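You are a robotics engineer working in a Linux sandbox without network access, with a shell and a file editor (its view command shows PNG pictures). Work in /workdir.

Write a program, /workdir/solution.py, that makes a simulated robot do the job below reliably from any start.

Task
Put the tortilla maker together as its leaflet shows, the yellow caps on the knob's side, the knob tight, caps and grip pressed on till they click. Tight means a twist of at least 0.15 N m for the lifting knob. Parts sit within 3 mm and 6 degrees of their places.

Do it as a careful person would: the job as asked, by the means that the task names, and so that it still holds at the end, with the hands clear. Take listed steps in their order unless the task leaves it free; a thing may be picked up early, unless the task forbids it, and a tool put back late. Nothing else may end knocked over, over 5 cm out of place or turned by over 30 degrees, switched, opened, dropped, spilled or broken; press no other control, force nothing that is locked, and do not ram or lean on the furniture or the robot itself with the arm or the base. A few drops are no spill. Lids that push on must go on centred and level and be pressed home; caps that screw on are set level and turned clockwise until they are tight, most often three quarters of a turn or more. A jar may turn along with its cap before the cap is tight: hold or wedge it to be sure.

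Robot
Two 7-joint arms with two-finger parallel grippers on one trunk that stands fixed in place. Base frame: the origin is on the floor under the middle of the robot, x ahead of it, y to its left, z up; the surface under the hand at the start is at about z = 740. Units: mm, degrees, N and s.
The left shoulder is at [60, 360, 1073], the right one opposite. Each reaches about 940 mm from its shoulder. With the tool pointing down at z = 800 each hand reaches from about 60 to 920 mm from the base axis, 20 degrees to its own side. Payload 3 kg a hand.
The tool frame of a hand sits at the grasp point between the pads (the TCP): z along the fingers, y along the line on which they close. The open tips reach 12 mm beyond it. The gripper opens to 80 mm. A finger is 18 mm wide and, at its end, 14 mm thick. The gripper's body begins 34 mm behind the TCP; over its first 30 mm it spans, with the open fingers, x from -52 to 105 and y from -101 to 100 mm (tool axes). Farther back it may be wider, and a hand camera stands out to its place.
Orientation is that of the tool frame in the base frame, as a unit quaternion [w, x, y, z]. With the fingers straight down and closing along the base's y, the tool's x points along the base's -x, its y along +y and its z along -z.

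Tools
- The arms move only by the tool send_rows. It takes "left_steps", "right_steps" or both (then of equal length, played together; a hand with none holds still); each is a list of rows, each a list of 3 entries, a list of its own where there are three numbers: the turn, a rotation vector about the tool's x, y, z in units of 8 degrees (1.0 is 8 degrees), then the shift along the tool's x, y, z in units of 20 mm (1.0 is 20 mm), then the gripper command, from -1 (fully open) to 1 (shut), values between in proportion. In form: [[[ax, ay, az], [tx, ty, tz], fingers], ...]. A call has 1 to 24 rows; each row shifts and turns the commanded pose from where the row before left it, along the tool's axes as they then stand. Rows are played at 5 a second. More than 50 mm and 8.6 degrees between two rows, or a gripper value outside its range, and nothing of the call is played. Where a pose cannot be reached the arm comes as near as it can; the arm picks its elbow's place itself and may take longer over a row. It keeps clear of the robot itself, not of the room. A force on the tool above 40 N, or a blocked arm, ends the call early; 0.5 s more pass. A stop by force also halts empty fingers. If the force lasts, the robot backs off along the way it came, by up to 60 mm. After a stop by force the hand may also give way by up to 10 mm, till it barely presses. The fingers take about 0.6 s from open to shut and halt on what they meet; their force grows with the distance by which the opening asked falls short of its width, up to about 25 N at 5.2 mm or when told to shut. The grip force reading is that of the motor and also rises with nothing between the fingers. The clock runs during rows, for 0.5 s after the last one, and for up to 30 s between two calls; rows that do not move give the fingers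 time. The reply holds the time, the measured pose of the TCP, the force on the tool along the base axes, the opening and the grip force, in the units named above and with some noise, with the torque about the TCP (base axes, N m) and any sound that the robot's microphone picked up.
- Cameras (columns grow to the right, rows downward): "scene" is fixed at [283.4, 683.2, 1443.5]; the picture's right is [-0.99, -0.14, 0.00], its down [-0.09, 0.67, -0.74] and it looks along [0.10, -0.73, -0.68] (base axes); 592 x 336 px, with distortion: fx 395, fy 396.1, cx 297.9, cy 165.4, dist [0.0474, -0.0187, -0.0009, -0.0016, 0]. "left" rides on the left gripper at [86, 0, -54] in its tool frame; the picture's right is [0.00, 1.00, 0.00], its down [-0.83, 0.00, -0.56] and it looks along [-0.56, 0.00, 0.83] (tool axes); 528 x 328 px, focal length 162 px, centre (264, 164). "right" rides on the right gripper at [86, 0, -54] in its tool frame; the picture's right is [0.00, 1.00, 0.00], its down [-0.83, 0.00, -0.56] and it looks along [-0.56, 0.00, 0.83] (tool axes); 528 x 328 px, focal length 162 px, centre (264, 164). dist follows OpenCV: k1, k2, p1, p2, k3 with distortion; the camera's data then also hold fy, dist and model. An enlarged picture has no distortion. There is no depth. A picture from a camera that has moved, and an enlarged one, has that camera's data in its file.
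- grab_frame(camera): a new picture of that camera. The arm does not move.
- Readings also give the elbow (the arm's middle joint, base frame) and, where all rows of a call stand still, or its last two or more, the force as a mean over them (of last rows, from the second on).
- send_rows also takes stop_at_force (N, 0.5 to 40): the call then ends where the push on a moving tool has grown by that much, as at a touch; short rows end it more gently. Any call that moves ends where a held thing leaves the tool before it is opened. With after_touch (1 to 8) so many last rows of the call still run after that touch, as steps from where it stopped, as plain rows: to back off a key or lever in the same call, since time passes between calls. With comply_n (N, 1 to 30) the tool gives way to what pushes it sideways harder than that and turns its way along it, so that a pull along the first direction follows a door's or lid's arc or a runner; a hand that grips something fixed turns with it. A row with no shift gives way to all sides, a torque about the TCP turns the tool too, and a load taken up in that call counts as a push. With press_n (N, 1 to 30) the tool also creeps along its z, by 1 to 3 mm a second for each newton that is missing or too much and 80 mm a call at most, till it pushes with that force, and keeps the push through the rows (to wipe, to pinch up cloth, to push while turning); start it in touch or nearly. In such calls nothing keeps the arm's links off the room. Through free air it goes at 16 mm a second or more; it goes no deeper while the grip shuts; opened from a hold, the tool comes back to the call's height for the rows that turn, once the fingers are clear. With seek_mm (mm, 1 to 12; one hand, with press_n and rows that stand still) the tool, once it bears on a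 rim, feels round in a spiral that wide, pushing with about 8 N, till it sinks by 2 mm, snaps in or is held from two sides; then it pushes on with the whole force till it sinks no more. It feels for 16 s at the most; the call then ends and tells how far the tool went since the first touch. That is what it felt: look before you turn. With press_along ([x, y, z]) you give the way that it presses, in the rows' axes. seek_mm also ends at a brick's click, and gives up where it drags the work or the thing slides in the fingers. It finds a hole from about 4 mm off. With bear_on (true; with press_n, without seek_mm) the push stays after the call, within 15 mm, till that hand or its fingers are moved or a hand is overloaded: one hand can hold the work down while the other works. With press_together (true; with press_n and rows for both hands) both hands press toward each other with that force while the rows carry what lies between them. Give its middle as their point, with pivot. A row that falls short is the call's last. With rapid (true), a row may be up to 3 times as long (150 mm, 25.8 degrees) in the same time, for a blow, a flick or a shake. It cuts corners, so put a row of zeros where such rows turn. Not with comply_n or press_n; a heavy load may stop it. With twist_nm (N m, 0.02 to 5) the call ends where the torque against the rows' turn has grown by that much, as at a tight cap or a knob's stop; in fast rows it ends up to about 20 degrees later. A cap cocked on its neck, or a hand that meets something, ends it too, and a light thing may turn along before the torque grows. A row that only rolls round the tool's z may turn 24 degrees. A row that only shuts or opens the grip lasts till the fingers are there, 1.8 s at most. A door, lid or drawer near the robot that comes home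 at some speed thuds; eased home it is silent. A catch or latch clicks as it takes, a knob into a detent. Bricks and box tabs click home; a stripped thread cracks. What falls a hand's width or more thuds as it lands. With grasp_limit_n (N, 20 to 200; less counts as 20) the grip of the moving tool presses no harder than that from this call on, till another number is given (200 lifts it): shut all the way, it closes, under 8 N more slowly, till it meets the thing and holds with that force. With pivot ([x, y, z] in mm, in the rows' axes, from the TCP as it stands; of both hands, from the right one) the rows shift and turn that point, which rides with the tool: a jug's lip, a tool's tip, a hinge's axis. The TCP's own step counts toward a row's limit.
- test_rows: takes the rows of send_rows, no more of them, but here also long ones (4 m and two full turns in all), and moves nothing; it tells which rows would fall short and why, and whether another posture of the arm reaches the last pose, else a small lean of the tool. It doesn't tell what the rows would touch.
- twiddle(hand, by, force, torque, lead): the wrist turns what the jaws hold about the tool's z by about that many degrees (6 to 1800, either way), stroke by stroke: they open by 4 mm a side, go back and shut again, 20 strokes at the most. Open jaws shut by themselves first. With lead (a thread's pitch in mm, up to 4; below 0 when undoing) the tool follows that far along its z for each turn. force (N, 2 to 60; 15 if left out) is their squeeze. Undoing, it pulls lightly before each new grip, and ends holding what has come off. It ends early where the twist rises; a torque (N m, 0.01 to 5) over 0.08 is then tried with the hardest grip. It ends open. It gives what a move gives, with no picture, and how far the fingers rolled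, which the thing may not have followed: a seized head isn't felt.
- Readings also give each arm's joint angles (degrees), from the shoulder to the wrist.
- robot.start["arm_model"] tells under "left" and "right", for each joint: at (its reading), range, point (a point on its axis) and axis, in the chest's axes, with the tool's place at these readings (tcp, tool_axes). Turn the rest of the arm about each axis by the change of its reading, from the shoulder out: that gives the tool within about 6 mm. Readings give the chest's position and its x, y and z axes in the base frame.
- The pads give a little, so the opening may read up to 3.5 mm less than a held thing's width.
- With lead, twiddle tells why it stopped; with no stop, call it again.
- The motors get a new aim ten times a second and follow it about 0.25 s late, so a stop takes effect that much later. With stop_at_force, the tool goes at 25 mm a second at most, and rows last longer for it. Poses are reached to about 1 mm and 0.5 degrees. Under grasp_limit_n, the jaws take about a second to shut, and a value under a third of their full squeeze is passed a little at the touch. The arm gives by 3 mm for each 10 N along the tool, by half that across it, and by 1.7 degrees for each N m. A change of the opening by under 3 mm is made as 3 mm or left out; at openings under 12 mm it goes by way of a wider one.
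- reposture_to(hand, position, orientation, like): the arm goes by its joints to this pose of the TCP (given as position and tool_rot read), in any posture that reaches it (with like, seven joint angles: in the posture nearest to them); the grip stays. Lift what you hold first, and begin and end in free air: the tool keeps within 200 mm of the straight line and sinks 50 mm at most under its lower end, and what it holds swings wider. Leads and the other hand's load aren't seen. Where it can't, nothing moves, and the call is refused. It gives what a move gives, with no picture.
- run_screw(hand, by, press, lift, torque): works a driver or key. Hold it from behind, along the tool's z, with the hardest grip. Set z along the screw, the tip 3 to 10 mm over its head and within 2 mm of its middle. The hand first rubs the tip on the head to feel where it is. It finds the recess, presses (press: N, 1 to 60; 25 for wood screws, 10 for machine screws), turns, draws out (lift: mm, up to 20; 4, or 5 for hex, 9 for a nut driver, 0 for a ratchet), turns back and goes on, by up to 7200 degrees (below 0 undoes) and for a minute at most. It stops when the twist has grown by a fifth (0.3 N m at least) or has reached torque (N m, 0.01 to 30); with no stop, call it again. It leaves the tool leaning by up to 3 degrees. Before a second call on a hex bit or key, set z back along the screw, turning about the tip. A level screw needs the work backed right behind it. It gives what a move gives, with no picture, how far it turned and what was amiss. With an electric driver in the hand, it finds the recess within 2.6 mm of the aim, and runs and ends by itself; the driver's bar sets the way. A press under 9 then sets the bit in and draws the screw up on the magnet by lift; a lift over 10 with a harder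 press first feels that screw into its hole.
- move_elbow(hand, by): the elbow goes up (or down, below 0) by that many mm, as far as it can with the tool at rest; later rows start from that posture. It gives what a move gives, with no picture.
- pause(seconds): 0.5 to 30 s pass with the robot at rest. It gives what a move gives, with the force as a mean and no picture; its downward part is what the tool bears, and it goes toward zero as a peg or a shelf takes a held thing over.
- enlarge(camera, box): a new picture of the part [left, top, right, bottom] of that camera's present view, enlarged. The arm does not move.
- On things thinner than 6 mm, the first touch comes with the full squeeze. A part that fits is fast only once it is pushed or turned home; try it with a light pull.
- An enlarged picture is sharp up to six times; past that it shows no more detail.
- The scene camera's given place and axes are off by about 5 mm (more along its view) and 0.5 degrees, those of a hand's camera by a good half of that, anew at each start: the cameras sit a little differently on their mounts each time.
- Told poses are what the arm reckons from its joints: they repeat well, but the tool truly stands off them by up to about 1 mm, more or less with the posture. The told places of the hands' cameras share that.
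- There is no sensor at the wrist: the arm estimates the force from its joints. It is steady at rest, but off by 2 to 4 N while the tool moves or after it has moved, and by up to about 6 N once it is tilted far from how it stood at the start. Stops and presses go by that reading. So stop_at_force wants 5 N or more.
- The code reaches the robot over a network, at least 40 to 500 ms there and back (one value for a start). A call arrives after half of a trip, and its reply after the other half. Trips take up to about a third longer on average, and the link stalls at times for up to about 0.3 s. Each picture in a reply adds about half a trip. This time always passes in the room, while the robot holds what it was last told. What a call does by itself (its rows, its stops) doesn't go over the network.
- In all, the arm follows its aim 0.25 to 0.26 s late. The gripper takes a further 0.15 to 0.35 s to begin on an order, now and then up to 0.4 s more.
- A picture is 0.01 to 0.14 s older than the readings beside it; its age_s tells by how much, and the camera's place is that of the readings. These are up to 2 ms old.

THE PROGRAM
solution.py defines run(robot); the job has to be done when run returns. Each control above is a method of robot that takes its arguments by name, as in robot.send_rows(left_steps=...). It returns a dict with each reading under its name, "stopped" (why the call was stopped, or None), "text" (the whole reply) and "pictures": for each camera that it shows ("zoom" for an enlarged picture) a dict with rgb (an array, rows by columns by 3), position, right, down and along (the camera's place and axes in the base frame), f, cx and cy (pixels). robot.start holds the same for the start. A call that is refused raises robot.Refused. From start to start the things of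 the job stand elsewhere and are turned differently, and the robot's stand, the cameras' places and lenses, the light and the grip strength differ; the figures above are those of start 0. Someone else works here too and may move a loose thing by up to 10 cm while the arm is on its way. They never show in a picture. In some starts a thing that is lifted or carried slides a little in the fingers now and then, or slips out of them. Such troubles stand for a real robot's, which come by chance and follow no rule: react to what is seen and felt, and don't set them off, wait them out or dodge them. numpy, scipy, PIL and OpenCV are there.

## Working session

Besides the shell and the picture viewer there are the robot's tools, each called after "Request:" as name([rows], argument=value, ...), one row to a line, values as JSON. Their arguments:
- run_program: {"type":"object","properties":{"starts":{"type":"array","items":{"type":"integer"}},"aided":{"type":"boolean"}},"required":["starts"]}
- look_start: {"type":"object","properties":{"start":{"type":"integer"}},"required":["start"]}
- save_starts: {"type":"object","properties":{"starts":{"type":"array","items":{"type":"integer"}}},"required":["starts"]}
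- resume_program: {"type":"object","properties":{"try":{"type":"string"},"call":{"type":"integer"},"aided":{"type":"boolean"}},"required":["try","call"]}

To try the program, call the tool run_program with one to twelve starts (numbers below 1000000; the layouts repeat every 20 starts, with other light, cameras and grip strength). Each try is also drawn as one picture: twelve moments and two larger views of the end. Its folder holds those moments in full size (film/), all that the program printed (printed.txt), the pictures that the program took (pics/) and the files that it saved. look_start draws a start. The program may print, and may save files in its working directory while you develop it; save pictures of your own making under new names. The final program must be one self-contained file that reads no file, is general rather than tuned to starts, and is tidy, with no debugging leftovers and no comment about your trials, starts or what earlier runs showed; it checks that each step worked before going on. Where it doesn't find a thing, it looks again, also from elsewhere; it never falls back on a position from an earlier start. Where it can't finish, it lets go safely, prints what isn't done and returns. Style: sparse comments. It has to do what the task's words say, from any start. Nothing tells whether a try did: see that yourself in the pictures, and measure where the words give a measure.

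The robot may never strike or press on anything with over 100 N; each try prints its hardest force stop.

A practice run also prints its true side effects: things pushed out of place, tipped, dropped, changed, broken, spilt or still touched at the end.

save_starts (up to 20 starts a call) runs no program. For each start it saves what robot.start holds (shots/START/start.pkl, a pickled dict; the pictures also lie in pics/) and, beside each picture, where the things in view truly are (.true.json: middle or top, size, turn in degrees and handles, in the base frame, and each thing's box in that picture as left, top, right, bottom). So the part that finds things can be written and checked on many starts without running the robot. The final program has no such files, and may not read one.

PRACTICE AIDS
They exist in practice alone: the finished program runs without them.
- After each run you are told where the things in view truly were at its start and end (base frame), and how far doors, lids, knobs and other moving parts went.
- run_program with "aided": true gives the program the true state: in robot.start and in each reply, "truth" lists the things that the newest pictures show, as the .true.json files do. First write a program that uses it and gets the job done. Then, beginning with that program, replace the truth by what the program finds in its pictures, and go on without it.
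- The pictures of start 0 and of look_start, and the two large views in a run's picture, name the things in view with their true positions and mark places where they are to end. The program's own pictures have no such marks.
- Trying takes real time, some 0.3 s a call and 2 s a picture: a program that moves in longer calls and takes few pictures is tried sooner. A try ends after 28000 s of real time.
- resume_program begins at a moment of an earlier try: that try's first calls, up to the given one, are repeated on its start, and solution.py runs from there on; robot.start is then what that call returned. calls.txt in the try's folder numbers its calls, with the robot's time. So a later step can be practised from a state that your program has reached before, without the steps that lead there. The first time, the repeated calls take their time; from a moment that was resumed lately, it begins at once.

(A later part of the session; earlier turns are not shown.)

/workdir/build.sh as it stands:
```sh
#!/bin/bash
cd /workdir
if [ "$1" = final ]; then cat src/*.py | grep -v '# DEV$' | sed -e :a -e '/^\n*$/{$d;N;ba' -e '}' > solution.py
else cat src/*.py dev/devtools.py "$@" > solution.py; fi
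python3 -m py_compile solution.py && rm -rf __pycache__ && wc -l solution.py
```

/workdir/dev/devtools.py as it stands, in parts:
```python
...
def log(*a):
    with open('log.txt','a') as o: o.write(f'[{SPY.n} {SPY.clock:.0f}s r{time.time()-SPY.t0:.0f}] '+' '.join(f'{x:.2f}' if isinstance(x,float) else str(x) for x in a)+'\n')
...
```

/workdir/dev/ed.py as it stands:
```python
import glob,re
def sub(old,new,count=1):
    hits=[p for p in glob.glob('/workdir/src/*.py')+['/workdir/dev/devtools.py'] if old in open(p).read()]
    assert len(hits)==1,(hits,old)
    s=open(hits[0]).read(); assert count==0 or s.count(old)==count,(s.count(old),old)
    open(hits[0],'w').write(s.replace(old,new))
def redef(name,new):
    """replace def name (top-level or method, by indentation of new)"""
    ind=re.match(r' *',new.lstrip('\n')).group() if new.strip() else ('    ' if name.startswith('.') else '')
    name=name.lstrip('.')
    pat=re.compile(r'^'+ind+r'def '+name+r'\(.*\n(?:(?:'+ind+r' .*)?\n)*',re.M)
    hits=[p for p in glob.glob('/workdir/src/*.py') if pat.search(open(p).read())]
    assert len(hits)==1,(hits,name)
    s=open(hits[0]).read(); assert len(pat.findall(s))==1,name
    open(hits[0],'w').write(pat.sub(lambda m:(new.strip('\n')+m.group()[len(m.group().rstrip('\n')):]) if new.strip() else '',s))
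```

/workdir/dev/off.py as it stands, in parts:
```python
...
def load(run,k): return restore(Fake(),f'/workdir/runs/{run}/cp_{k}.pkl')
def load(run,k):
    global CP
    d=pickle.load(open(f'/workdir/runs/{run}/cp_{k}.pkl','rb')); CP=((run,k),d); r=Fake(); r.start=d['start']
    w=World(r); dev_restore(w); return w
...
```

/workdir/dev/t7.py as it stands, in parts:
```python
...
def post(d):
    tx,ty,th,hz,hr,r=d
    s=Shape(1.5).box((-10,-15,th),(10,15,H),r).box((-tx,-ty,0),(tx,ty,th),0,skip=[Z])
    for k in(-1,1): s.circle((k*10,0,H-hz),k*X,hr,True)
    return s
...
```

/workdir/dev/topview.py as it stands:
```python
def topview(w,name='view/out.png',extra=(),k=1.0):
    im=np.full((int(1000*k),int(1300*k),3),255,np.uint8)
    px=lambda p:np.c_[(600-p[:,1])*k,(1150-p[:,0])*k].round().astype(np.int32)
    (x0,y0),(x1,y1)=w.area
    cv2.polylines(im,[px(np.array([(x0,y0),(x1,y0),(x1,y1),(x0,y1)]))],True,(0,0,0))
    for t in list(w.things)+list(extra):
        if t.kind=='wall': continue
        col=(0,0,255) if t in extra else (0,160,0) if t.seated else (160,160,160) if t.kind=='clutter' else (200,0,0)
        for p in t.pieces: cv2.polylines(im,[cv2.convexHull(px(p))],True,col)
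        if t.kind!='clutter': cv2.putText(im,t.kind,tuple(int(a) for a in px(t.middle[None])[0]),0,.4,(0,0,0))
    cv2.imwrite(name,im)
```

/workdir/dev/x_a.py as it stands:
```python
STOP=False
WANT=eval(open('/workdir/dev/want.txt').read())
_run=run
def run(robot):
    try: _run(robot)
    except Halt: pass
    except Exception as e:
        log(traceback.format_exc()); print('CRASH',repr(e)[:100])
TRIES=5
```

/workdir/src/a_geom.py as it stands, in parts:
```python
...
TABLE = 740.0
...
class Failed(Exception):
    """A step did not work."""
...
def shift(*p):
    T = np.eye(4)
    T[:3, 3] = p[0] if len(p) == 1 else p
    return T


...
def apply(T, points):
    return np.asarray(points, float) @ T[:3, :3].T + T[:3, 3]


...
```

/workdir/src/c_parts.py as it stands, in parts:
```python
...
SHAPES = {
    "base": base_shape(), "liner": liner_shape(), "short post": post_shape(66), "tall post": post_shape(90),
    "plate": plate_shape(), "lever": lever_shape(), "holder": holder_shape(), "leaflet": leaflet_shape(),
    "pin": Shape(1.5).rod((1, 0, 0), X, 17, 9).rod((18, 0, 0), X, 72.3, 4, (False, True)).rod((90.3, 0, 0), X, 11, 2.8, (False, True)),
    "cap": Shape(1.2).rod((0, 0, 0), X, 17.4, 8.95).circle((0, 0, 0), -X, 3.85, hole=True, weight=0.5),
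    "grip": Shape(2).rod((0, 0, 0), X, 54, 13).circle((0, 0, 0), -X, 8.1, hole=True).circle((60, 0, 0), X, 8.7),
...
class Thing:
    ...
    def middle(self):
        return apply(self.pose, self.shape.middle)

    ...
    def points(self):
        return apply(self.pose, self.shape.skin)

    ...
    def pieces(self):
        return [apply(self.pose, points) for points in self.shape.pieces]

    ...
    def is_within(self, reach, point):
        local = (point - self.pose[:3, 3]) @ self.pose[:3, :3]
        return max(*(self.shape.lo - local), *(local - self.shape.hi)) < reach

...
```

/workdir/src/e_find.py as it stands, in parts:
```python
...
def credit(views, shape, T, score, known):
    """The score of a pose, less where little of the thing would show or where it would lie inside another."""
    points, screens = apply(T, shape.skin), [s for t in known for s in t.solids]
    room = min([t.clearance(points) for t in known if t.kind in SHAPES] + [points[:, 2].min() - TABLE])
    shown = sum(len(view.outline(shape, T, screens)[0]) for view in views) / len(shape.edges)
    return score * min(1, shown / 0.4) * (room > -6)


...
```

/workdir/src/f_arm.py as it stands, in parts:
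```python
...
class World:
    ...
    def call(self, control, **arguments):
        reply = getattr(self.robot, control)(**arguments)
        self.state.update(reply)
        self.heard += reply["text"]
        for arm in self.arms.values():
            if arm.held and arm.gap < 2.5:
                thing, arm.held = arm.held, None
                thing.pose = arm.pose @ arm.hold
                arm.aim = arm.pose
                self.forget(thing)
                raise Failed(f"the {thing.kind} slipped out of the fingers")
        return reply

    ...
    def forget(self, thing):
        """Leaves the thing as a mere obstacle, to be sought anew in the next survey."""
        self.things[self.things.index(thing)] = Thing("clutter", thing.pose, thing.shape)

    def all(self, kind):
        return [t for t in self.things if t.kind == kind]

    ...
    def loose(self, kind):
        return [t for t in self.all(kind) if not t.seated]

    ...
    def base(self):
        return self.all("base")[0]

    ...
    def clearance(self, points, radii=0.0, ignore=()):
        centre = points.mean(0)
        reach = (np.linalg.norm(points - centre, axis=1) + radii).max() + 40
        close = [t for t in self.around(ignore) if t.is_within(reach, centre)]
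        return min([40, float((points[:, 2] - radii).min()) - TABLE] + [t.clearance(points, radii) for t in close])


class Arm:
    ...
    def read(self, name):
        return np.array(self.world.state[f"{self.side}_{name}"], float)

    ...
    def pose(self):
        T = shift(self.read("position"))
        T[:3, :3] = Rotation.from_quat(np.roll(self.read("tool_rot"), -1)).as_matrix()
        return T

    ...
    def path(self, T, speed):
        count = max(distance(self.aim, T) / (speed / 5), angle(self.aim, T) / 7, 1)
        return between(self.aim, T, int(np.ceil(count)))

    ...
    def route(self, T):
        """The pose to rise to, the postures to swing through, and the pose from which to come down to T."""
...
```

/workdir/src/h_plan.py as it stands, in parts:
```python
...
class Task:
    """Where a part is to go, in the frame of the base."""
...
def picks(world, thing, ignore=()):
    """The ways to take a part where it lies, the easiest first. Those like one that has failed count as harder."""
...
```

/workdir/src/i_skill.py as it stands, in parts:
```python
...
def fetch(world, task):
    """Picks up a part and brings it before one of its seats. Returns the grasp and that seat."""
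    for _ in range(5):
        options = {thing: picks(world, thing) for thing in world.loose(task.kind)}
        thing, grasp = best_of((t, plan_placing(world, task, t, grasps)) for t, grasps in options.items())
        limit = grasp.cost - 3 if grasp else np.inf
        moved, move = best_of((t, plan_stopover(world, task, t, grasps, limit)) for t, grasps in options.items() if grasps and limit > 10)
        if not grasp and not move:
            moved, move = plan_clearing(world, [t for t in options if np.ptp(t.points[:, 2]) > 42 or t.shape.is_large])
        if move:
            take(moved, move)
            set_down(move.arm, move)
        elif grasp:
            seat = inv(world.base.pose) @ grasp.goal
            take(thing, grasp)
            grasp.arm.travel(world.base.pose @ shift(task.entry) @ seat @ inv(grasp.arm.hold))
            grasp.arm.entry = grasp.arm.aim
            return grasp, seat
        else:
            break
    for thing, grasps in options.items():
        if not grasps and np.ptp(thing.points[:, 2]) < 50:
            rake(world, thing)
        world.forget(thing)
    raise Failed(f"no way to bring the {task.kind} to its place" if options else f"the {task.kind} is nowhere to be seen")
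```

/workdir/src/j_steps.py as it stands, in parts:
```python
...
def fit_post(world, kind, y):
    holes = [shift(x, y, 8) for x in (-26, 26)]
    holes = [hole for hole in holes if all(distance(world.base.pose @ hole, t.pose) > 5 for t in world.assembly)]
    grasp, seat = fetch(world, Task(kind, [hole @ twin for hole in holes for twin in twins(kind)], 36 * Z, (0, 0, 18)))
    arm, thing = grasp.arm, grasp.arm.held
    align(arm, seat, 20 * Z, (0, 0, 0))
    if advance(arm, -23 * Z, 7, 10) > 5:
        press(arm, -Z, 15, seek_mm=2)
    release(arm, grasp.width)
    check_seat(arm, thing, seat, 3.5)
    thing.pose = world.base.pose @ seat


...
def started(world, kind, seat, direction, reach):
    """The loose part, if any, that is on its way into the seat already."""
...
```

```bash
cd /workdir && cat > /tmp/e.py <<'E'
from ed import *
sub('''                self.forget(thing)
                raise Failed(f"the {thing.kind} slipped''','''                if min(t.clearance(thing.points) for t in self.assembly) > 0:
                    self.forget(thing)
                raise Failed(f"the {thing.kind} slipped''')
E
PYTHONPATH=dev python3 /tmp/e.py; cat > /tmp/a.py <<'E'
exec(open('dev/off.py').read())
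w=load('036_start57',1)
for p in w.all('short post'): print(w.all('holder')[0].clearance(p.points), p.pose[2,3], w.all('holder')[0].pose[2,3])
p=Thing('short post',w.base.pose@shift(26,103,8)); print(w.base.clearance(p.points))
w=load('036_start57','f949'); a=w.arms['right']; t=time.time(); r=a.route(a.home); print(r[0][:3,3],r[1],time.time()-t)
E
python3 /tmp/a.py; cat src/b_shape.py
```

```text
40.0 739.5 739.5
36.3180424350293 739.5 739.5
-8.0
[ 312.19 -101.57  899.35] [array([ -1.55, -30.69,   0.04, 129.86,   0.02,  80.83,  -1.5 ])] 0.3758394718170166
# ---------------------------------------------------------------- shapes

class Shape:
    """A rigid body as convex solids plus the edges that a camera can see on it."""

    def __init__(self, step=3.0):
        self.step = step
        self.edges = np.zeros((0, 15))  # point, tangent, two face normals, radius, dark side, weight
        self.solids = []
        self.pieces = []
        self.skin = np.zeros((0, 3))

    def solid(self, planes, points):
        self.solids.append(planes)
        self.pieces.append(points)
        self.skin = np.vstack(self.pieces)
        self.lo, self.hi = self.skin.min(0), self.skin.max(0)
        self.middle, self.size = (self.lo + self.hi) / 2, np.linalg.norm(self.hi - self.lo)
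        self.is_large = self.size > 150
        return self

    def add(self, points, tangents, n1, n2, radius=0.0, dark=0, weight=1.0):
        cols = [np.broadcast_to(a, points.shape) for a in (points, tangents, n1, n2, (radius, dark, weight))]
        self.edges = np.vstack([self.edges, np.hstack(cols)])
        return self

    def line(self, a, b, n1, n2, radius=0.0, dark=0, weight=1.0):
        a, b = np.array(a, float), np.array(b, float)
        count = max(1, round(np.linalg.norm(b - a) / self.step) - 1)
        points = a + np.outer((np.arange(count) + 1) / (count + 1), b - a)
        return self.add(points, unit(b - a), n1, n2, radius, dark, weight)

    def block(self, lo, hi, spacing=9.0):
        lo, hi = np.minimum(lo, hi), np.maximum(lo, hi)
        axes = [np.linspace(a, b, int(np.ceil((b - a) / spacing)) + 1) for a, b in zip(lo, hi)]
        grid = np.stack(np.meshgrid(*axes), -1).reshape(-1, 3)
        return self.solid(np.c_[np.vstack([np.eye(3), -np.eye(3)]), np.r_[-hi, lo]],
                          grid[((grid == lo) | (grid == hi)).any(1)])

    def cage(self, lo, hi, radius=0.0, skip=()):
        """The edges of a block, but for those of the faces whose normals are in skip."""
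        middle, half = np.add(lo, hi) / 2, np.subtract(hi, lo) / 2
        for k, s, t in itertools.product(range(3), (-1, 1), (-1, 1)):
            along, n1, n2 = np.eye(3)[k], s * np.eye(3)[k - 1], t * np.eye(3)[k - 2]
            if not any(max(n1 @ n, n2 @ n) > 0.5 for n in skip):
                c = middle + (n1 + n2) * (half - radius)
                self.line(c - along * half, c + along * half, n1, n2, radius)
        return self

    def box(self, lo, hi, radius=0.0, skip=()):
        return self.cage(lo, hi, radius, skip).block(lo, hi)

    def sheet(self, lo, hi, sides):
        """A thin block, of whose two close edges on each side only the outer one counts."""
        middle, half = np.add(lo, hi) / 2, np.subtract(hi, lo) / 2
        for side, s in itertools.product(sides, (-1, 1)):
            c, along, facing = middle + (side + s * Z) * half, np.cross(Z, side) * half, 0.12 * Z - s * side
            self.line(c - along, c + along, facing, facing)
        return self.block(lo, hi)

    def recess(self, x0, y0, x1, y1, z, weight=1.0):
        corners = np.array([(x0, y0, z), (x1, y0, z), (x1, y1, z), (x0, y1, z)], float)
        for a, b in zip(corners, np.roll(corners, -1, 0)):
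            self.line(a, b, Z, Z, dark=1, weight=weight)
        return self

    def circle(self, centre, normal, radius, hole=False, weight=1.0):
        count = max(16, round(2 * np.pi * radius / self.step))
        a = (np.arange(count) + 0.5) * 2 * np.pi / count
        u = np.roll(normal, 1)
        out = np.outer(np.cos(a), u) + np.outer(np.sin(a), np.cross(normal, u))
        return self.add(np.array(centre) + radius * out, np.cross(normal, out), normal,
                        normal if hole else out, dark=int(hole), weight=weight)

    def rod(self, foot, axis, length, radius, rims=(True, True)):
        foot = np.array(foot, float)
        ends = (foot, foot + axis * length)
        self.line(*ends, 0 * X, 0 * X, radius).line(*ends[::-1], 0 * X, 0 * X, radius)
        for end, sign, shown in zip(ends, (-1, 1), rims):
            if shown:
                self.circle(end, sign * axis, radius)
        a = np.arange(12) * np.pi / 6
        u = np.roll(axis, 1)
        out = np.outer(np.cos(a), u) + np.outer(np.sin(a), np.cross(axis, u))
        planes = np.c_[np.vstack([out, axis, -axis]), np.r_[-out @ foot - 0.97 * radius, -axis @ ends[1], axis @ foot]]
        rings = [foot + axis * s + radius * out for s in np.linspace(0, length, int(length / 9) + 2)]
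        return self.solid(planes, np.vstack(rings))

    def join(self, other, T, solid=True):
        vectors = [other.edges[:, k:k + 3] @ T[:3, :3].T for k in (3, 6, 9)]
        self.edges = np.vstack([self.edges, np.hstack([apply(T, other.edges[:, :3]), *vectors, other.edges[:, 12:]])])
        for planes, points in zip(other.placed(T), other.pieces) if solid else ():
            self.solid(planes, apply(T, points))
        return self

    def placed(self, T):
        back = inv(T)
        return [planes @ back for planes in self.solids]

    def seen_from(self, eye):
        """Rows of the edges that face the eye, and their points on the outline."""
        point, tangent, n1, n2 = (self.edges[:, k:k + 3] for k in (0, 3, 6, 9))
        view = unit(eye - point)
        f1, f2 = np.sum(n1 * view, 1), np.sum(n2 * view, 1)
        curved = ~n1.any(1)
        across = unit(np.cross(tangent, view))
        across *= np.where(curved | (np.sum(across * (n1 + n2), 1) > 0), 1, -1)[:, None]
        out = np.where((np.minimum(f1, f2) > 0.02)[:, None], unit(n1 + n2), across)
        point = point + out * self.edges[:, 12:13]
        rows = np.flatnonzero((curved | (np.maximum(f1, f2) > 0.12)) & (np.abs(np.sum(tangent * view, 1)) < 0.97))
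        rows = rows[~hidden(point[rows], eye, self.solids, -0.5)]
        return rows, point[rows]


def hidden(points, eye, solids, margin=0.0):
    """Which points have one of the solids between them and the eye."""
    out = np.zeros(len(points), bool)
    for planes in solids:
        a = points @ planes[:, :3].T + planes[:, 3] - margin
        b = planes[:, :3] @ eye + planes[:, 3] - margin
        t = a / np.where(a == b, 1e-9, a - b)
        enter = np.where(a > 0, np.where(b > 0, 2, t), 0).max(1)
        leave = np.where((a <= 0) & (b > 0), t, 1).min(1)
        out |= enter < leave
    return out


def clearances(points, solids):
    out = np.full(len(points), 1e3)
    for planes in solids:
        out = np.minimum(out, (planes[:, :3] @ points.T + planes[:, 3:]).max(0))
    return out
```

```bash
cd /workdir && cat > /tmp/a.py <<'E'
exec(open('dev/off.py').read())
for d in sorted(glob.glob('runs/03[56]_*')):
    if not os.path.exists(d+'/cp_1.pkl'): continue
    w=load(d[5:],1); h=w.all('holder')
    print(d[5:],[(round(h[0].clearance(p.points)) if h else None, round(p.points[:,2].min()-740,1)) for p in w.all('short post')+w.all('tall post')])
E
python3 /tmp/a.py
```

```text
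035_start40 [(40, np.float64(-0.5)), (40, np.float64(-0.5)), (38, np.float64(-0.5)), (40, np.float64(-0.5))]
035_start41 [(19, np.float64(-0.5)), (40, np.float64(-0.5)), (40, np.float64(-0.5)), (40, np.float64(-0.5))]
035_start42 [(40, np.float64(-0.5)), (30, np.float64(-0.5)), (40, np.float64(-0.5)), (40, np.float64(-0.5))]
035_start44 [(40, np.float64(-0.5)), (40, np.float64(-0.5)), (40, np.float64(-0.5)), (40, np.float64(-0.5))]
035_start45 [(20, np.float64(-0.5)), (40, np.float64(-0.5)), (40, np.float64(-0.5)), (40, np.float64(-0.5))]
035_start46 [(40, np.float64(-0.5)), (16, np.float64(-0.5)), (22, np.float64(-0.5)), (40, np.float64(-0.5))]
035_start47 [(40, np.float64(-0.5)), (40, np.float64(-0.5)), (40, np.float64(-0.5)), (40, np.float64(-0.5))]
035_start48 [(40, np.float64(-0.5)), (40, np.float64(-0.5)), (40, np.float64(-0.5)), (40, np.float64(-0.5))]
035_start49 [(40, np.float64(-0.5)), (40, np.float64(-0.5)), (15, np.float64(-0.5)), (40, np.float64(-0.5))]
035_start52 [(40, np.float64(-0.5)), (16, np.float64(-0.5)), (20, np.float64(-0.5)), (16, np.float64(-0.5))]
036_start43 [(32, np.float64(-0.5)), (-1, np.float64(2.4)), (40, np.float64(-0.5)), (40, np.float64(-0.5))]
036_start50 [(25, np.float64(-0.5)), (18, np.float64(-0.5)), (34, np.float64(-0.5)), (40, np.float64(-0.5))]
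036_start51 [(40, np.float64(-0.5)), (40, np.float64(-0.5)), (21, np.float64(-0.5)), (40, np.float64(-0.5))]
036_start53 [(40, np.float64(-0.5)), (26, np.float64(-0.5)), (40, np.float64(-0.5)), (24, np.float64(-0.5))]
036_start54 [(7, np.float64(-0.5)), (40, np.float64(-0.5)), (11, np.float64(-0.5)), (40, np.float64(-0.5))]
036_start55 [(35, np.float64(-0.5)), (21, np.float64(-0.5)), (40, np.float64(-0.5)), (40, np.float64(-0.5))]
036_start56 [(3, np.float64(-0.5)), (40, np.float64(-0.5)), (21, np.float64(-0.5)), (40, np.float64(-0.5))]
036_start57 [(40, np.float64(-0.5)), (36, np.float64(-0.5)), (40, np.float64(-0.5)), (23, np.float64(-0.5))]
036_start58 [(25, np.float64(-0.5)), (40, np.float64(-1.3)), (40, np.float64(-0.5)), (21, np.float64(-0.5))]
036_start59 [(40, np.float64(-0.5)), (35, np.float64(-0.5)), (40, np.float64(-0.5)), (40, np.float64(-0.5))]
```

```bash
cd /workdir && cat > /tmp/e.py <<'E'
from ed import *
sub('''    points, screens = apply(T, shape.skin), [s for t in known for s in t.solids]
    room = min([t.clearance(points) for t in known if t.kind in SHAPES] + [points[:, 2].min() - TABLE])''',
'''    body, screens = apply(T, shape.pieces[0]), [s for t in known for s in t.solids]
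    room = min([t.clearance(body) for t in known if t.kind in SHAPES] + [apply(T, shape.skin)[:, 2].min() - TABLE])''')
sub('''    grasp, seat = fetch(world, Task(kind, [hole @ twin''','''    for hole in holes:
        if post := started(world, kind, hole, Z, 2):
            post.pose, post.seated = world.base.pose @ hole, True
            return
    grasp, seat = fetch(world, Task(kind, [hole @ twin''')
sub('''        options = {thing: picks(world, thing) for thing in world.loose(task.kind)}''','''        on_base = [t for t in world.loose(task.kind) if world.base.is_within(25, np.r_[t.middle[:2], TABLE])]
        options = {thing: picks(world, thing) for thing in on_base or world.loose(task.kind)}''')
E
PYTHONPATH=dev python3 /tmp/e.py; sed -i 's/TRIES=5/TRIES=6/' dev/x_a.py; ./build.sh dev/x_a.py
```

```text
2288 solution.py
```

Request:
run_program(starts=[61,62,65,66,67,68,71,77,60,72])

```text
start 61: the program ran to its end; ended at 1336 s after 981 calls; force stops 0; side effects: none; picture: runs/037_start61/film.png
truly, at the start (base frame, mm): tortilla maker base middle [703.0, -71.0, 752.0], turned -97.0 degrees; press liner middle [879.0, -352.0, 751.0], turned -105.0 degrees; short press post middle [523.0, -80.0, 773.0], turned 35.0 degrees; short press post middle [472.0, 45.0, 773.0], turned 105.0 degrees; tall press post middle [619.0, 296.0, 785.0], turned 85.0 degrees; tall press post middle [702.0, 348.0, 785.0], turned -140.0 degrees; pressing plate middle [712.0, 155.0, 762.0], turned -91.0 degrees; press lever middle [797.0, 273.0, 751.0], turned -90.0 degrees; hinge pin middle [555.0, -251.0, 755.0], turned -31.0 degrees; hinge pin middle [589.0, -272.0, 755.0], turned -31.0 degrees; lifting knob middle [546.0, -482.0, 754.0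], turned -113.0 degrees; pin cap middle [506.0, -327.0, 755.0], turned -32.0 degrees; pin cap middle [540.0, -349.0, 755.0], turned -32.0 degrees; lever grip middle [604.0, -327.0, 759.0], turned -32.0 degrees; post holder middle [530.0, 147.0, 750.0], turned -90.0 degrees; pin rest middle [570.0, -306.0, 747.0], turned -122.0 degrees
truly, at the end (base frame, mm): tortilla maker base middle [636.0, -70.0, 752.0], turned -98.0 degrees; press liner middle [635.0, -84.0, 771.0], turned -98.0 degrees; short press post middle [734.0, -110.0, 781.0], turned -98.0 degrees; short press post middle [742.0, -59.0, 781.0], turned 82.0 degrees; tall press post middle [531.0, -81.0, 793.0], turned 82.0 degrees; tall press post middle [538.0, -29.0, 793.0], turned 82.0 degrees; pressing plate middle [651.0, -73.0, 786.0], turned -98.0 degrees; press lever middle [652.0, -73.0, 820.0], turned -98.0 degrees; hinge pin middle [738.0, -82.0, 796.0], turned 172.0 degrees; hinge pin middle [535.0, -53.0, 820.0], turned -8.0 degrees; lifting knob middle [578.0, -118.0, 799.0], turned 159.0 degrees; pin cap middle [731.0, -130.0, 796.0], turned -8.0 degrees; pin cap middle [528.0, -101.0, 820.0], turned -8.0 degrees; lever grip middle [790.0, -92.0, 820.0], turned 82.0 degrees
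549 the lever slipped out of the fingers
733 something has been moved

start 62: the program ran to its end; ended at 1354 s after 967 calls; force stops 0; side effects: none; picture: runs/037_start62/film.png
truly, at the start (base frame, mm): tortilla maker base middle [665.0, -51.0, 752.0], turned -90.0 degrees; press liner middle [768.0, -261.0, 751.0], turned -85.0 degrees; short press post middle [483.0, 287.0, 773.0], turned 69.0 degrees; short press post middle [447.0, 193.0, 773.0], turned 173.0 degrees; tall press post middle [850.0, 9.0, 785.0], turned -162.0 degrees; tall press post middle [481.0, -119.0, 785.0], turned -23.0 degrees; pressing plate middle [736.0, 155.0, 762.0], turned -97.0 degrees; press lever middle [712.0, 310.0, 751.0], turned -93.0 degrees; hinge pin middle [518.0, -257.0, 755.0], turned -2.0 degrees; hinge pin middle [558.0, -259.0, 755.0], turned -2.0 degrees; lifting knob middle [529.0, -454.0, 754.0], turned 6.0 degrees; pin cap middle [513.0, -347.0, 755.0], turned -3.0 degrees; pin cap middle [553.0, -349.0, 755.0], turned -3.0 degrees; lever grip middle [598.0, -299.0, 759.0], turned -2.0 degrees; post holder middle [530.0, 147.0, 750.0], turned -90.0 degrees; pin rest middle [558.0, -297.0, 747.0], turned -93.0 degrees
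truly, at the end (base frame, mm): tortilla maker base middle [635.0, -53.0, 752.0], turned -90.0 degrees; press liner middle [636.0, -67.0, 771.0], turned -90.0 degrees; short press post middle [738.0, -27.0, 781.0], turned -90.0 degrees; short press post middle [738.0, -79.0, 781.0], turned 90.0 degrees; tall press post middle [532.0, -79.0, 793.0], turned 90.0 degrees; tall press post middle [532.0, -27.0, 793.0], turned 90.0 degrees; pressing plate middle [651.0, -54.0, 786.0], turned -90.0 degrees; press lever middle [651.0, -53.0, 820.0], turned -90.0 degrees; hinge pin middle [739.0, -50.0, 796.0], turned 180.0 degrees; hinge pin middle [533.0, -50.0, 820.0], turned 0.0 degrees; lifting knob middle [585.0, -108.0, 798.0], turned 100.0 degrees; pin cap middle [533.0, -99.0, 820.0], turned 0.0 degrees; pin cap middle [739.0, -99.0, 796.0], turned 0.0 degrees; lever grip middle [791.0, -53.0, 820.0], turned 90.0 degrees
266 the plate does not lie as it did
738 the pin is not in its place

start 65: the program ran to its end; ended at 1247 s after 979 calls; force stops 0; side effects: none; picture: runs/037_start65/film.png
truly, at the start (base frame, mm): tortilla maker base middle [727.0, -55.0, 752.0], turned 90.0 degrees; press liner middle [755.0, -259.0, 751.0], turned 153.0 degrees; short press post middle [602.0, 132.0, 755.0], turned -98.0 degrees; short press post middle [484.0, -81.0, 773.0], turned -72.0 degrees; tall press post middle [537.0, -82.0, 785.0], turned -28.0 degrees; tall press post middle [621.0, 284.0, 785.0], turned 9.0 degrees; pressing plate middle [744.0, 137.0, 762.0], turned -87.0 degrees; press lever middle [796.0, 298.0, 751.0], turned -83.0 degrees; hinge pin middle [492.0, -253.0, 755.0], turned 12.0 degrees; hinge pin middle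 [531.0, -245.0, 755.0], turned 12.0 degrees; lifting knob middle [668.0, -405.0, 754.0], turned 125.0 degrees; pin cap middle [509.0, -342.0, 755.0], turned 12.0 degrees; pin cap middle [548.0, -334.0, 755.0], turned 12.0 degrees; lever grip middle [579.0, -274.0, 759.0], turned 12.0 degrees; post holder middle [523.0, 129.0, 750.0], turned -104.0 degrees; pin rest middle [541.0, -282.0, 747.0], turned -78.0 degrees
truly, at the end (base frame, mm): tortilla maker base middle [636.0, -52.0, 752.0], turned 87.0 degrees; press liner middle [637.0, -39.0, 771.0], turned 87.0 degrees; short press post middle [532.0, -73.0, 781.0], turned -93.0 degrees; short press post middle [535.0, -21.0, 781.0], turned -93.0 degrees; tall press post middle [737.0, -84.0, 793.0], turned -93.0 degrees; tall press post middle [740.0, -32.0, 793.0], turned -93.0 degrees; pressing plate middle [620.0, -52.0, 786.0], turned 87.0 degrees; press lever middle [620.0, -51.0, 820.0], turned 87.0 degrees; hinge pin middle [533.0, -49.0, 796.0], turned 177.0 degrees; hinge pin middle [738.0, -60.0, 820.0], turned -3.0 degrees; lifting knob middle [689.0, 0.0, 798.0], turned -175.0 degrees; pin cap middle [536.0, -1.0, 796.0], turned 177.0 degrees; pin cap middle [741.0, -12.0, 820.0], turned 177.0 degrees; lever grip middle [481.0, -43.0, 820.0], turned 87.0 degrees

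start 66: the program ran to its end; ended at 787 s after 621 calls; force stops 0; side effects: none; picture: runs/037_start66/film.png
truly, at the start (base frame, mm): tortilla maker base middle [509.0, -61.0, 752.0], turned 89.0 degrees; press liner middle [643.0, -316.0, 751.0], turned -93.0 degrees; short press post middle [429.0, 328.0, 773.0], turned -139.0 degrees; short press post middle [500.0, 248.0, 755.0], turned 94.0 degrees; tall press post middle [374.0, 133.0, 785.0], turned -174.0 degrees; tall press post middle [630.0, 349.0, 785.0], turned -38.0 degrees; pressing plate middle [621.0, 139.0, 762.0], turned -101.0 degrees; press lever middle [608.0, 281.0, 751.0], turned -86.0 degrees; hinge pin middle [410.0, -298.0, 755.0], turned -3.0 degrees; hinge pin middle [450.0, -300.0, 755.0], turned -3.0 degrees; lifting knob middle [721.0, -453.0, 754.0], turned 81.0 degrees; pin cap middle [404.0, -388.0, 755.0], turned -3.0 degrees; pin cap middle [444.0, -390.0, 755.0], turned -3.0 degrees; lever grip middle [489.0, -341.0, 759.0], turned -3.0 degrees; pin rest middle [450.0, -339.0, 747.0], turned -93.0 degrees; post holder middle [430.0, 147.0, 750.0], turned -90.0 degrees
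truly, at the end (base frame, mm): tortilla maker base middle [509.0, -62.0, 752.0], turned 89.0 degrees; press liner middle [510.0, -48.0, 771.0], turned 89.0 degrees; short press post middle [407.0, -34.0, 781.0], turned -91.0 degrees; short press post middle [494.0, 229.0, 755.0], turned 95.0 degrees; tall press post middle [374.0, 133.0, 785.0], turned -174.0 degrees; tall press post middle [630.0, 349.0, 785.0], turned -38.0 degrees; pressing plate middle [621.0, 139.0, 762.0], turned -101.0 degrees; press lever middle [608.0, 281.0, 751.0], turned -86.0 degrees; hinge pin middle [410.0, -298.0, 755.0], turned -3.0 degrees; hinge pin middle [450.0, -300.0, 755.0], turned -3.0 degrees; lifting knob middle [613.0, -220.0, 754.0], turned -106.0 degrees; pin cap middle [404.0, -388.0, 755.0], turned -3.0 degrees; pin cap middle [444.0, -390.0, 755.0], turned -3.0 degrees; lever grip middle [489.0, -341.0, 759.0], turned -3.0 degrees
103 something has been moved
208 the liner slipped out of the fingers
211 the right arm did not arrive (None)
333 no way to bring the short post to its place
390 no way to bring the short post to its place
447 no way to bring the short post to its place
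504 no way to bring the short post to its place
561 no way to bring the short post to its place
618 no way to bring the short post to its place
Stopped, because no way to bring the short post to its place. Not done: the second short post, the first tall post, the second tall post, drawing the base into reach, the plate, the plate's pin, the knob, straightening the plate, the lever, the lever's pin, the first cap, the second cap, the grip, straightening the lever.

start 67: the program ran to its end; ended at 1628 s after 1327 calls; force stops 0; side effects: none; picture: runs/037_start67/film.png
truly, at the start (base frame, mm): tortilla maker base middle [654.0, -82.0, 752.0], turned -83.0 degrees; press liner middle [735.0, -284.0, 751.0], turned -90.0 degrees; short press post middle [476.0, -142.0, 773.0], turned 66.0 degrees; short press post middle [617.0, 384.0, 773.0], turned 31.0 degrees; tall press post middle [451.0, 72.0, 785.0], turned 145.0 degrees; pressing plate middle [708.0, 144.0, 762.0], turned 177.0 degrees; press lever middle [747.0, 294.0, 751.0], turned -94.0 degrees; hinge pin middle [498.0, -306.0, 755.0], turned 17.0 degrees; hinge pin middle [536.0, -294.0, 755.0], turned 17.0 degrees; lifting knob middle [802.0, -403.0, 754.0], turned 39.0 degrees; pin cap middle [523.0, -393.0, 755.0], turned 17.0 degrees; pin cap middle [561.0, -381.0, 755.0], turned 17.0 degrees; lever grip middle [587.0, -319.0, 759.0], turned 17.0 degrees; pin rest middle [549.0, -330.0, 747.0], turned -73.0 degrees; post holder middle [530.0, 147.0, 750.0], turned -90.0 degrees; red tape gun middle [655.0, 517.0, 769.0], turned 5.0 degrees
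truly, at the end (base frame, mm): tortilla maker base middle [634.0, -83.0, 752.0], turned -82.0 degrees; press liner middle [637.0, -96.0, 771.0], turned -82.0 degrees; short press post middle [733.0, -43.0, 781.0], turned 98.0 degrees; short press post middle [740.0, -95.0, 781.0], turned -82.0 degrees; tall press post middle [536.0, -122.0, 793.0], turned -82.0 degrees; tall press post middle [529.0, -70.0, 793.0], turned 98.0 degrees; pressing plate middle [650.0, -81.0, 786.0], turned -82.0 degrees; press lever middle [650.0, -80.0, 820.0], turned -82.0 degrees; hinge pin middle [736.0, -65.0, 796.0], turned -172.0 degrees; hinge pin middle [533.0, -93.0, 820.0], turned -172.0 degrees; lifting knob middle [593.0, -145.0, 798.0], turned 138.0 degrees; pin cap middle [539.0, -141.0, 820.0], turned 8.0 degrees; pin cap middle [743.0, -113.0, 796.0], turned 8.0 degrees; lever grip middle [789.0, -61.0, 820.0], turned -82.0 degrees
truly, parts that move: brown carton right top flap turns from 90 (shut) to 0 (open) degrees: -0 at the start, -0 to -0 on the way, -0 at the end
122 the liner is not in its place
367 the plate does not go between the posts
464 the plate does not go between the posts
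561 the plate does not go between the posts
658 the plate does not go between the posts

start 68: the program ran to its end; ended at 1752 s after 1245 calls; force stops 0; side effects: none; picture: runs/037_start68/film.png
truly, at the start (base frame, mm): tortilla maker base middle [746.0, -76.0, 752.0], turned -89.0 degrees; press liner middle [813.0, -342.0, 751.0], turned -90.0 degrees; short press post middle [560.0, -176.0, 773.0], turned 171.0 degrees; short press post middle [822.0, 328.0, 773.0], turned -142.0 degrees; tall press post middle [596.0, 301.0, 785.0], turned -58.0 degrees; tall press post middle [684.0, 141.0, 758.0], turned 3.0 degrees; pressing plate middle [832.0, 118.0, 762.0], turned -87.0 degrees; press lever middle [851.0, 273.0, 751.0], turned -91.0 degrees; hinge pin middle [624.0, -313.0, 755.0], turned 1.0 degrees; hinge pin middle [664.0, -312.0, 755.0], turned 1.0 degrees; lifting knob middle [922.0, -359.0, 754.0], turned 117.0 degrees; pin cap middle [624.0, -403.0, 755.0], turned 1.0 degrees; pin cap middle [664.0, -403.0, 755.0], turned 1.0 degrees; lever grip middle [705.0, -350.0, 759.0], turned 1.0 degrees; pin rest middle [666.0, -351.0, 747.0], turned -89.0 degrees; post holder middle [612.0, 134.0, 750.0], turned -98.0 degrees
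truly, at the end (base frame, mm): tortilla maker base middle [657.0, -77.0, 752.0], turned -89.0 degrees; press liner middle [658.0, -91.0, 771.0], turned -89.0 degrees; short press post middle [760.0, -102.0, 781.0], turned -89.0 degrees; short press post middle [760.0, -50.0, 781.0], turned 91.0 degrees; tall press post middle [554.0, -53.0, 793.0], turned -89.0 degrees; tall press post middle [554.0, -105.0, 793.0], turned 91.0 degrees; pressing plate middle [673.0, -77.0, 786.0], turned -90.0 degrees; press lever middle [673.0, -78.0, 820.0], turned -89.0 degrees; hinge pin middle [760.0, -74.0, 796.0], turned 1.0 degrees; hinge pin middle [554.0, -76.0, 820.0], turned 1.0 degrees; lifting knob middle [608.0, -133.0, 798.0], turned -164.0 degrees; pin cap middle [761.0, -122.0, 796.0], turned 1.0 degrees; pin cap middle [555.0, -125.0, 820.0], turned 1.0 degrees; lever grip middle [728.0, 107.0, 753.0], turned 120.0 degrees
834 no free way for the left arm
912 no free way for the left arm
991 no free way for the left arm
1071 no free way for the left arm
1151 no free way for the left arm
1230 no free way for the left arm
Stopped, because no free way for the left arm. Not done: the grip, straightening the lever.

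start 71: the program ran to its end; ended at 1073 s after 904 calls; force stops 0; side effects: none; picture: runs/037_start71/film.png
truly, at the start (base frame, mm): tortilla maker base middle [550.0, -62.0, 752.0], turned -91.0 degrees; press liner middle [642.0, -289.0, 751.0], turned -91.0 degrees; short press post middle [385.0, -214.0, 773.0], turned 25.0 degrees; short press post middle [389.0, -147.0, 773.0], turned 31.0 degrees; tall press post middle [368.0, 217.0, 785.0], turned -119.0 degrees; tall press post middle [388.0, 302.0, 785.0], turned -149.0 degrees; pressing plate middle [634.0, 138.0, 762.0], turned -91.0 degrees; press lever middle [664.0, 275.0, 751.0], turned -79.0 degrees; hinge pin middle [436.0, -300.0, 755.0], turned 0.0 degrees; hinge pin middle [476.0, -301.0, 755.0], turned 0.0 degrees; lifting knob middle [371.0, -386.0, 754.0], turned -142.0 degrees; pin cap middle [433.0, -391.0, 755.0], turned -1.0 degrees; pin cap middle [473.0, -391.0, 755.0], turned -1.0 degrees; lever grip middle [516.0, -340.0, 759.0], turned -1.0 degrees; pin rest middle [477.0, -339.0, 747.0], turned -91.0 degrees; post holder middle [430.0, 147.0, 750.0], turned -90.0 degrees
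truly, at the end (base frame, mm): tortilla maker base middle [549.0, -63.0, 752.0], turned -91.0 degrees; press liner middle [549.0, -76.0, 771.0], turned -91.0 degrees; short press post middle [652.0, -38.0, 781.0], turned -91.0 degrees; short press post middle [652.0, -90.0, 781.0], turned 89.0 degrees; tall press post middle [446.0, -88.0, 793.0], turned 89.0 degrees; tall press post middle [447.0, -35.0, 793.0], turned -91.0 degrees; pressing plate middle [565.0, -62.0, 786.0], turned -91.0 degrees; press lever middle [564.0, -63.0, 820.0], turned -91.0 degrees; hinge pin middle [652.0, -61.0, 796.0], turned 179.0 degrees; hinge pin middle [446.0, -58.0, 820.0], turned -1.0 degrees; lifting knob middle [498.0, -116.0, 798.0], turned -63.0 degrees; pin cap middle [446.0, -107.0, 820.0], turned -1.0 degrees; pin cap middle [651.0, -110.0, 796.0], turned -1.0 degrees; lever grip middle [704.0, -65.0, 820.0], turned 89.0 degrees
131 the liner is not in its place

start 77: the program ran to its end; ended at 1149 s after 988 calls; force stops 1, the hardest at 40 N; side effects: none; picture: runs/037_start77/film.png
truly, at the start (base frame, mm): tortilla maker base middle [396.0, -76.0, 752.0], turned -95.0 degrees; press liner middle [537.0, -383.0, 751.0], turned -105.0 degrees; short press post middle [579.0, -72.0, 773.0], turned -95.0 degrees; short press post middle [205.0, 260.0, 773.0], turned -98.0 degrees; tall press post middle [217.0, 41.0, 785.0], turned -59.0 degrees; tall press post middle [601.0, 356.0, 785.0], turned -47.0 degrees; pressing plate middle [497.0, 154.0, 762.0], turned -98.0 degrees; press lever middle [331.0, 324.0, 751.0], turned -89.0 degrees; hinge pin middle [293.0, -265.0, 755.0], turned -6.0 degrees; hinge pin middle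 [333.0, -270.0, 755.0], turned -6.0 degrees; lifting knob middle [230.0, -164.0, 754.0], turned 155.0 degrees; pin cap middle [281.0, -355.0, 755.0], turned -7.0 degrees; pin cap middle [321.0, -360.0, 755.0], turned -7.0 degrees; lever grip middle [369.0, -313.0, 759.0], turned -7.0 degrees; tortilla maker leaflet middle [743.0, -33.0, 873.0], turned -89.0 degrees; pin rest middle [330.0, -308.0, 747.0], turned -97.0 degrees
truly, at the end (base frame, mm): tortilla maker base middle [396.0, -77.0, 752.0], turned -95.0 degrees; press liner middle [394.0, -90.0, 771.0], turned -95.0 degrees; short press post middle [501.0, -59.0, 781.0], turned -96.0 degrees; short press post middle [496.0, -112.0, 782.0], turned -95.0 degrees; tall press post middle [291.0, -95.0, 793.0], turned -95.0 degrees; tall press post middle [295.0, -43.0, 793.0], turned 86.0 degrees; pressing plate middle [413.0, -77.0, 786.0], turned -97.0 degrees; press lever middle [331.0, 324.0, 751.0], turned -89.0 degrees; hinge pin middle [293.0, -265.0, 755.0], turned -7.0 degrees; hinge pin middle [499.0, -82.0, 797.0], turned -180.0 degrees; lifting knob middle [341.0, -123.0, 798.0], turned -14.0 degrees; pin cap middle [281.0, -355.0, 755.0], turned -7.0 degrees; pin cap middle [321.0, -360.0, 755.0], turned -7.0 degrees; lever grip middle [369.0, -313.0, 759.0], turned -7.0 degrees
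183 the fingers missed the short post
586 the knob is not in its place
645 the knob does not lie as it did
721 the knob is not in its place
832 the knob is not in its place
908 the knob is not in its place
985 the knob is not in its place
Stopped, because the knob is not in its place. Not done: the knob, straightening the plate, the lever, the lever's pin, the first cap, the second cap, the grip, straightening the lever.

start 60: the program ran to its end; ended at 1325 s after 1007 calls; force stops 0; side effects: none; picture: runs/037_start60/film.png
truly, at the start (base frame, mm): tortilla maker base middle [455.0, -65.0, 752.0], turned -90.0 degrees; press liner middle [485.0, -307.0, 751.0], turned 86.0 degrees; short press post middle [302.0, 307.0, 773.0], turned 173.0 degrees; short press post middle [275.0, -84.0, 773.0], turned 129.0 degrees; tall press post middle [257.0, 96.0, 785.0], turned -10.0 degrees; tall press post middle [672.0, 70.0, 785.0], turned -20.0 degrees; pressing plate middle [496.0, 143.0, 762.0], turned -90.0 degrees; press lever middle [542.0, 279.0, 751.0], turned -100.0 degrees; hinge pin middle [283.0, -242.0, 755.0], turned -4.0 degrees; hinge pin middle [323.0, -245.0, 755.0], turned -4.0 degrees; lifting knob middle [332.0, -429.0, 754.0], turned 81.0 degrees; pin cap middle [274.0, -332.0, 755.0], turned -5.0 degrees; pin cap middle [314.0, -335.0, 755.0], turned -5.0 degrees; lever grip middle [361.0, -287.0, 759.0], turned -5.0 degrees; tortilla maker leaflet middle [804.0, -41.0, 873.0], turned -91.0 degrees; pin rest middle [322.0, -284.0, 747.0], turned -95.0 degrees
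truly, at the end (base frame, mm): tortilla maker base middle [455.0, -64.0, 752.0], turned -90.0 degrees; press liner middle [455.0, -78.0, 771.0], turned -90.0 degrees; short press post middle [558.0, -91.0, 781.0], turned -90.0 degrees; short press post middle [558.0, -39.0, 781.0], turned -90.0 degrees; tall press post middle [352.0, -90.0, 793.0], turned -90.0 degrees; tall press post middle [352.0, -38.0, 793.0], turned -90.0 degrees; pressing plate middle [471.0, -65.0, 786.0], turned -90.0 degrees; press lever middle [470.0, -66.0, 820.0], turned -90.0 degrees; hinge pin middle [558.0, -62.0, 796.0], turned 180.0 degrees; hinge pin middle [352.0, -61.0, 820.0], turned 0.0 degrees; lifting knob middle [405.0, -120.0, 798.0], turned -4.0 degrees; pin cap middle [558.0, -111.0, 796.0], turned 0.0 degrees; pin cap middle [351.0, -110.0, 820.0], turned 0.0 degrees; lever grip middle [609.0, -66.0, 820.0], turned 90.0 degrees
947 the lever does not lie straight

start 72: the program ran to its end; ended at 1313 s after 926 calls; force stops 0; side effects: none; picture: runs/037_start72/film.png
truly, at the start (base frame, mm): tortilla maker base middle [714.0, -121.0, 752.0], turned -101.0 degrees; press liner middle [733.0, -350.0, 751.0], turned -68.0 degrees; short press post middle [526.0, -25.0, 773.0], turned -130.0 degrees; short press post middle [659.0, 305.0, 773.0], turned -150.0 degrees; tall press post middle [595.0, 26.0, 785.0], turned 140.0 degrees; tall press post middle [512.0, 264.0, 755.0], turned 1.0 degrees; pressing plate middle [762.0, 123.0, 762.0], turned -92.0 degrees; press lever middle [748.0, 237.0, 751.0], turned -90.0 degrees; hinge pin middle [516.0, -313.0, 755.0], turned 0.0 degrees; hinge pin middle [556.0, -313.0, 755.0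], turned 0.0 degrees; lifting knob middle [891.0, -438.0, 754.0], turned 46.0 degrees; pin cap middle [514.0, -403.0, 755.0], turned -1.0 degrees; pin cap middle [554.0, -404.0, 755.0], turned -1.0 degrees; lever grip middle [597.0, -352.0, 759.0], turned -1.0 degrees; pin rest middle [558.0, -352.0, 747.0], turned -91.0 degrees; post holder middle [535.0, 104.0, 750.0], turned -87.0 degrees
truly, at the end (base frame, mm): tortilla maker base middle [633.0, -119.0, 752.0], turned -103.0 degrees; press liner middle [631.0, -132.0, 771.0], turned -103.0 degrees; short press post middle [727.0, -168.0, 781.0], turned -104.0 degrees; short press post middle [739.0, -117.0, 781.0], turned 77.0 degrees; tall press post middle [539.0, -70.0, 793.0], turned 76.0 degrees; tall press post middle [527.0, -120.0, 793.0], turned 76.0 degrees; pressing plate middle [649.0, -122.0, 786.0], turned -104.0 degrees; press lever middle [648.0, -122.0, 820.0], turned -104.0 degrees; hinge pin middle [734.0, -140.0, 796.0], turned -13.0 degrees; hinge pin middle [534.0, -91.0, 820.0], turned -13.0 degrees; lifting knob middle [572.0, -160.0, 798.0], turned -143.0 degrees; pin cap middle [523.0, -139.0, 820.0], turned -13.0 degrees; pin cap middle [723.0, -187.0, 796.0], turned -13.0 degrees; lever grip middle [784.0, -155.0, 820.0], turned 77.0 degrees
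424 the knob does not lie as it did
```

```bash
cd /workdir && cat > dev/f.sh <<'E'
#!/bin/bash
# f.sh run from to [width] : log lines between two call numbers
grep -v -E "\] found|^  |^$|weak fit" /workdir/runs/$1/log.txt | awk -F'[][ ]' -v a=$2 -v b=$3 '($2>=a && $2<=b)' | sed -E 's/ [0-9]+s r[0-9]+\]/]/; s/  +/ /g' | cut -c1-${4:-140}
E
chmod +x dev/f.sh; dev/f.sh 037_start77 490 600; echo; grep -n "force" runs/037_start77/log.txt | cut -c1-200; echo; dev/f.sh 037_start67 100 125;  dev/f.sh 037_start67 345 368; dev/f.sh 037_start67 735 765
```

```text
[580] twist 5.81 6.90 [-0.03 0.14 0.37] 0.31 0.01
[586] check knob 0.57 [3.7 1.07 7.5 ] [-1.95 14.44 -0.59]
[586] FAILED Failed('the knob is not in its place') 
[586] CHECKPOINT f586

34:[138 181s r329]   > send_rows stopped in row 9 (right hand): the force on the tool passed its limit at 40 N (the readings are from after the stop);  is now the 
44:[168 218s r397]   > send_rows stopped in row 12 (right hand): the force on the tool changed by as much as was asked;  now lies on the row's line, as far along a
86:[264 331s r560]   > send_rows stopped in row 12 (right hand): the force on the tool changed by as much as was asked;  now lies on the row's line, as far along a
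97:[296 378s r637]   > send_rows stopped in row 12 (left hand): the force on the tool changed by as much as was asked;  now lies on the row's line, as far along as
108:[328 420s r696]   > send_rows stopped in row 12 (right hand): the force on the tool changed by as much as was asked;  now lies on the row's line, as far along a
162:[466 589s r956]   > send_rows stopped in row 9 (left hand): the force on the tool changed by as much as was asked;  now lies on the row's line, as far along as 

[100] advance [ 0. -0. -25.] moved [ -0.2 0.2 -24.9] left 0.10 [-0.7 -0.9 0.4] False
[101] closed 6.80 25.6 [-0.4 -0.9 0.5]
[109] align liner daim [ -0.1 -0.43 -15.3 ] 0.16 hold [ 0.47 94.38 16.34] base [655.01 -81.72 739.21] [ -0.02 -0. -83.21]
[113] align liner daim [ 0.32 -0.07 0.2 ] 0.10 hold [ 0.42 94.39 16.44] base [655.29 -81.8 739.35] [ -0.02 -0.07 -83.15]
[115] > send_rows stopped in row 5 (right hand): the force on the tool changed by as much as was asked; now lies on the row's line, as far a
[115] advance [-0. -0. -9.5] moved [ 0.8 0.3 -4.8] left 4.70 [-0.2 -1.5 -0.3] True
[122] check liner 0.96 [-1.09 0.55 2.83] [ 0.16 -1.64 0.01]
[122] FAILED Failed('the liner is not in its place') 
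[122] CHECKPOINT f122
[355] align plate daim [ 0.56 0.62 -6.02] 0.23 hold [ 2.66 -0.01 36.95] base [635.76 -81.55 738.96] [ -0.08 -0.1 -81.96]
[360] align plate daim [ 0.36 0.24 -0.46] 0.32 hold [ 2.7 0. 36.76] base [635.96 -81.25 738.71] [ -0.04 -0.09 -81.77]
[363] advance [ -0. -0. -22.] moved [ 0.8 0.6 -21.9] left 0.10 [-1. -1.2 -3.6] False
[365] advance [ -0. -0. -22.] moved [ 0. -0.4 -21.5] left 0.50 [-0.5 0.1 -3.5] False
[367] > send_rows stopped in row 9 (left hand): the force on the tool changed by as much as was asked; now lies on the row's line, as far al
[367] advance [ -0. -0. -34.] moved [ -1.4 -0.7 -23. ] left 11.00 [-3.2 -0.6 -0.2] True
[367] FAILED Failed('the plate does not go between the posts') 
[367] CHECKPOINT f367
[743] align plate daim [ 0.88 0.72 -6.26] 0.23 hold [ 2.64 0. 36.85] base [635.76 -81.55 738.65] [ -0.1 -0.12 -82.04]
[748] align plate daim [-0.21 0.13 0.07] 0.24 hold [ 2.61 0.01 36.74] base [635.53 -81.43 738.83] [ -0.09 -0.12 -81.83]
[751] advance [ -0. -0. -22.] moved [ 0.4 0.2 -21.8] left 0.20 [ 0.9 -0.5 -2.3] False
[753] advance [ -0. -0. -22.] moved [ -0.6 -0.4 -22.1] left -0.10 [ 0.2 -0.7 -2.6] False
[755] advance [ -0. -0. -34.] moved [ 0.2 0. -33.8] left 0.20 [-0.2 0.2 -2.6] False
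[756] advance [-0. -0. -7.5] moved [ 0.3 -0.3 -5.9] left 1.60 [-1.3 0.2 2. ] False
[762] check plate 0.85 [-0.37 0.6 -0.74] [0.03 0.39 0.3 ]
[762] CHECKPOINT 9
```

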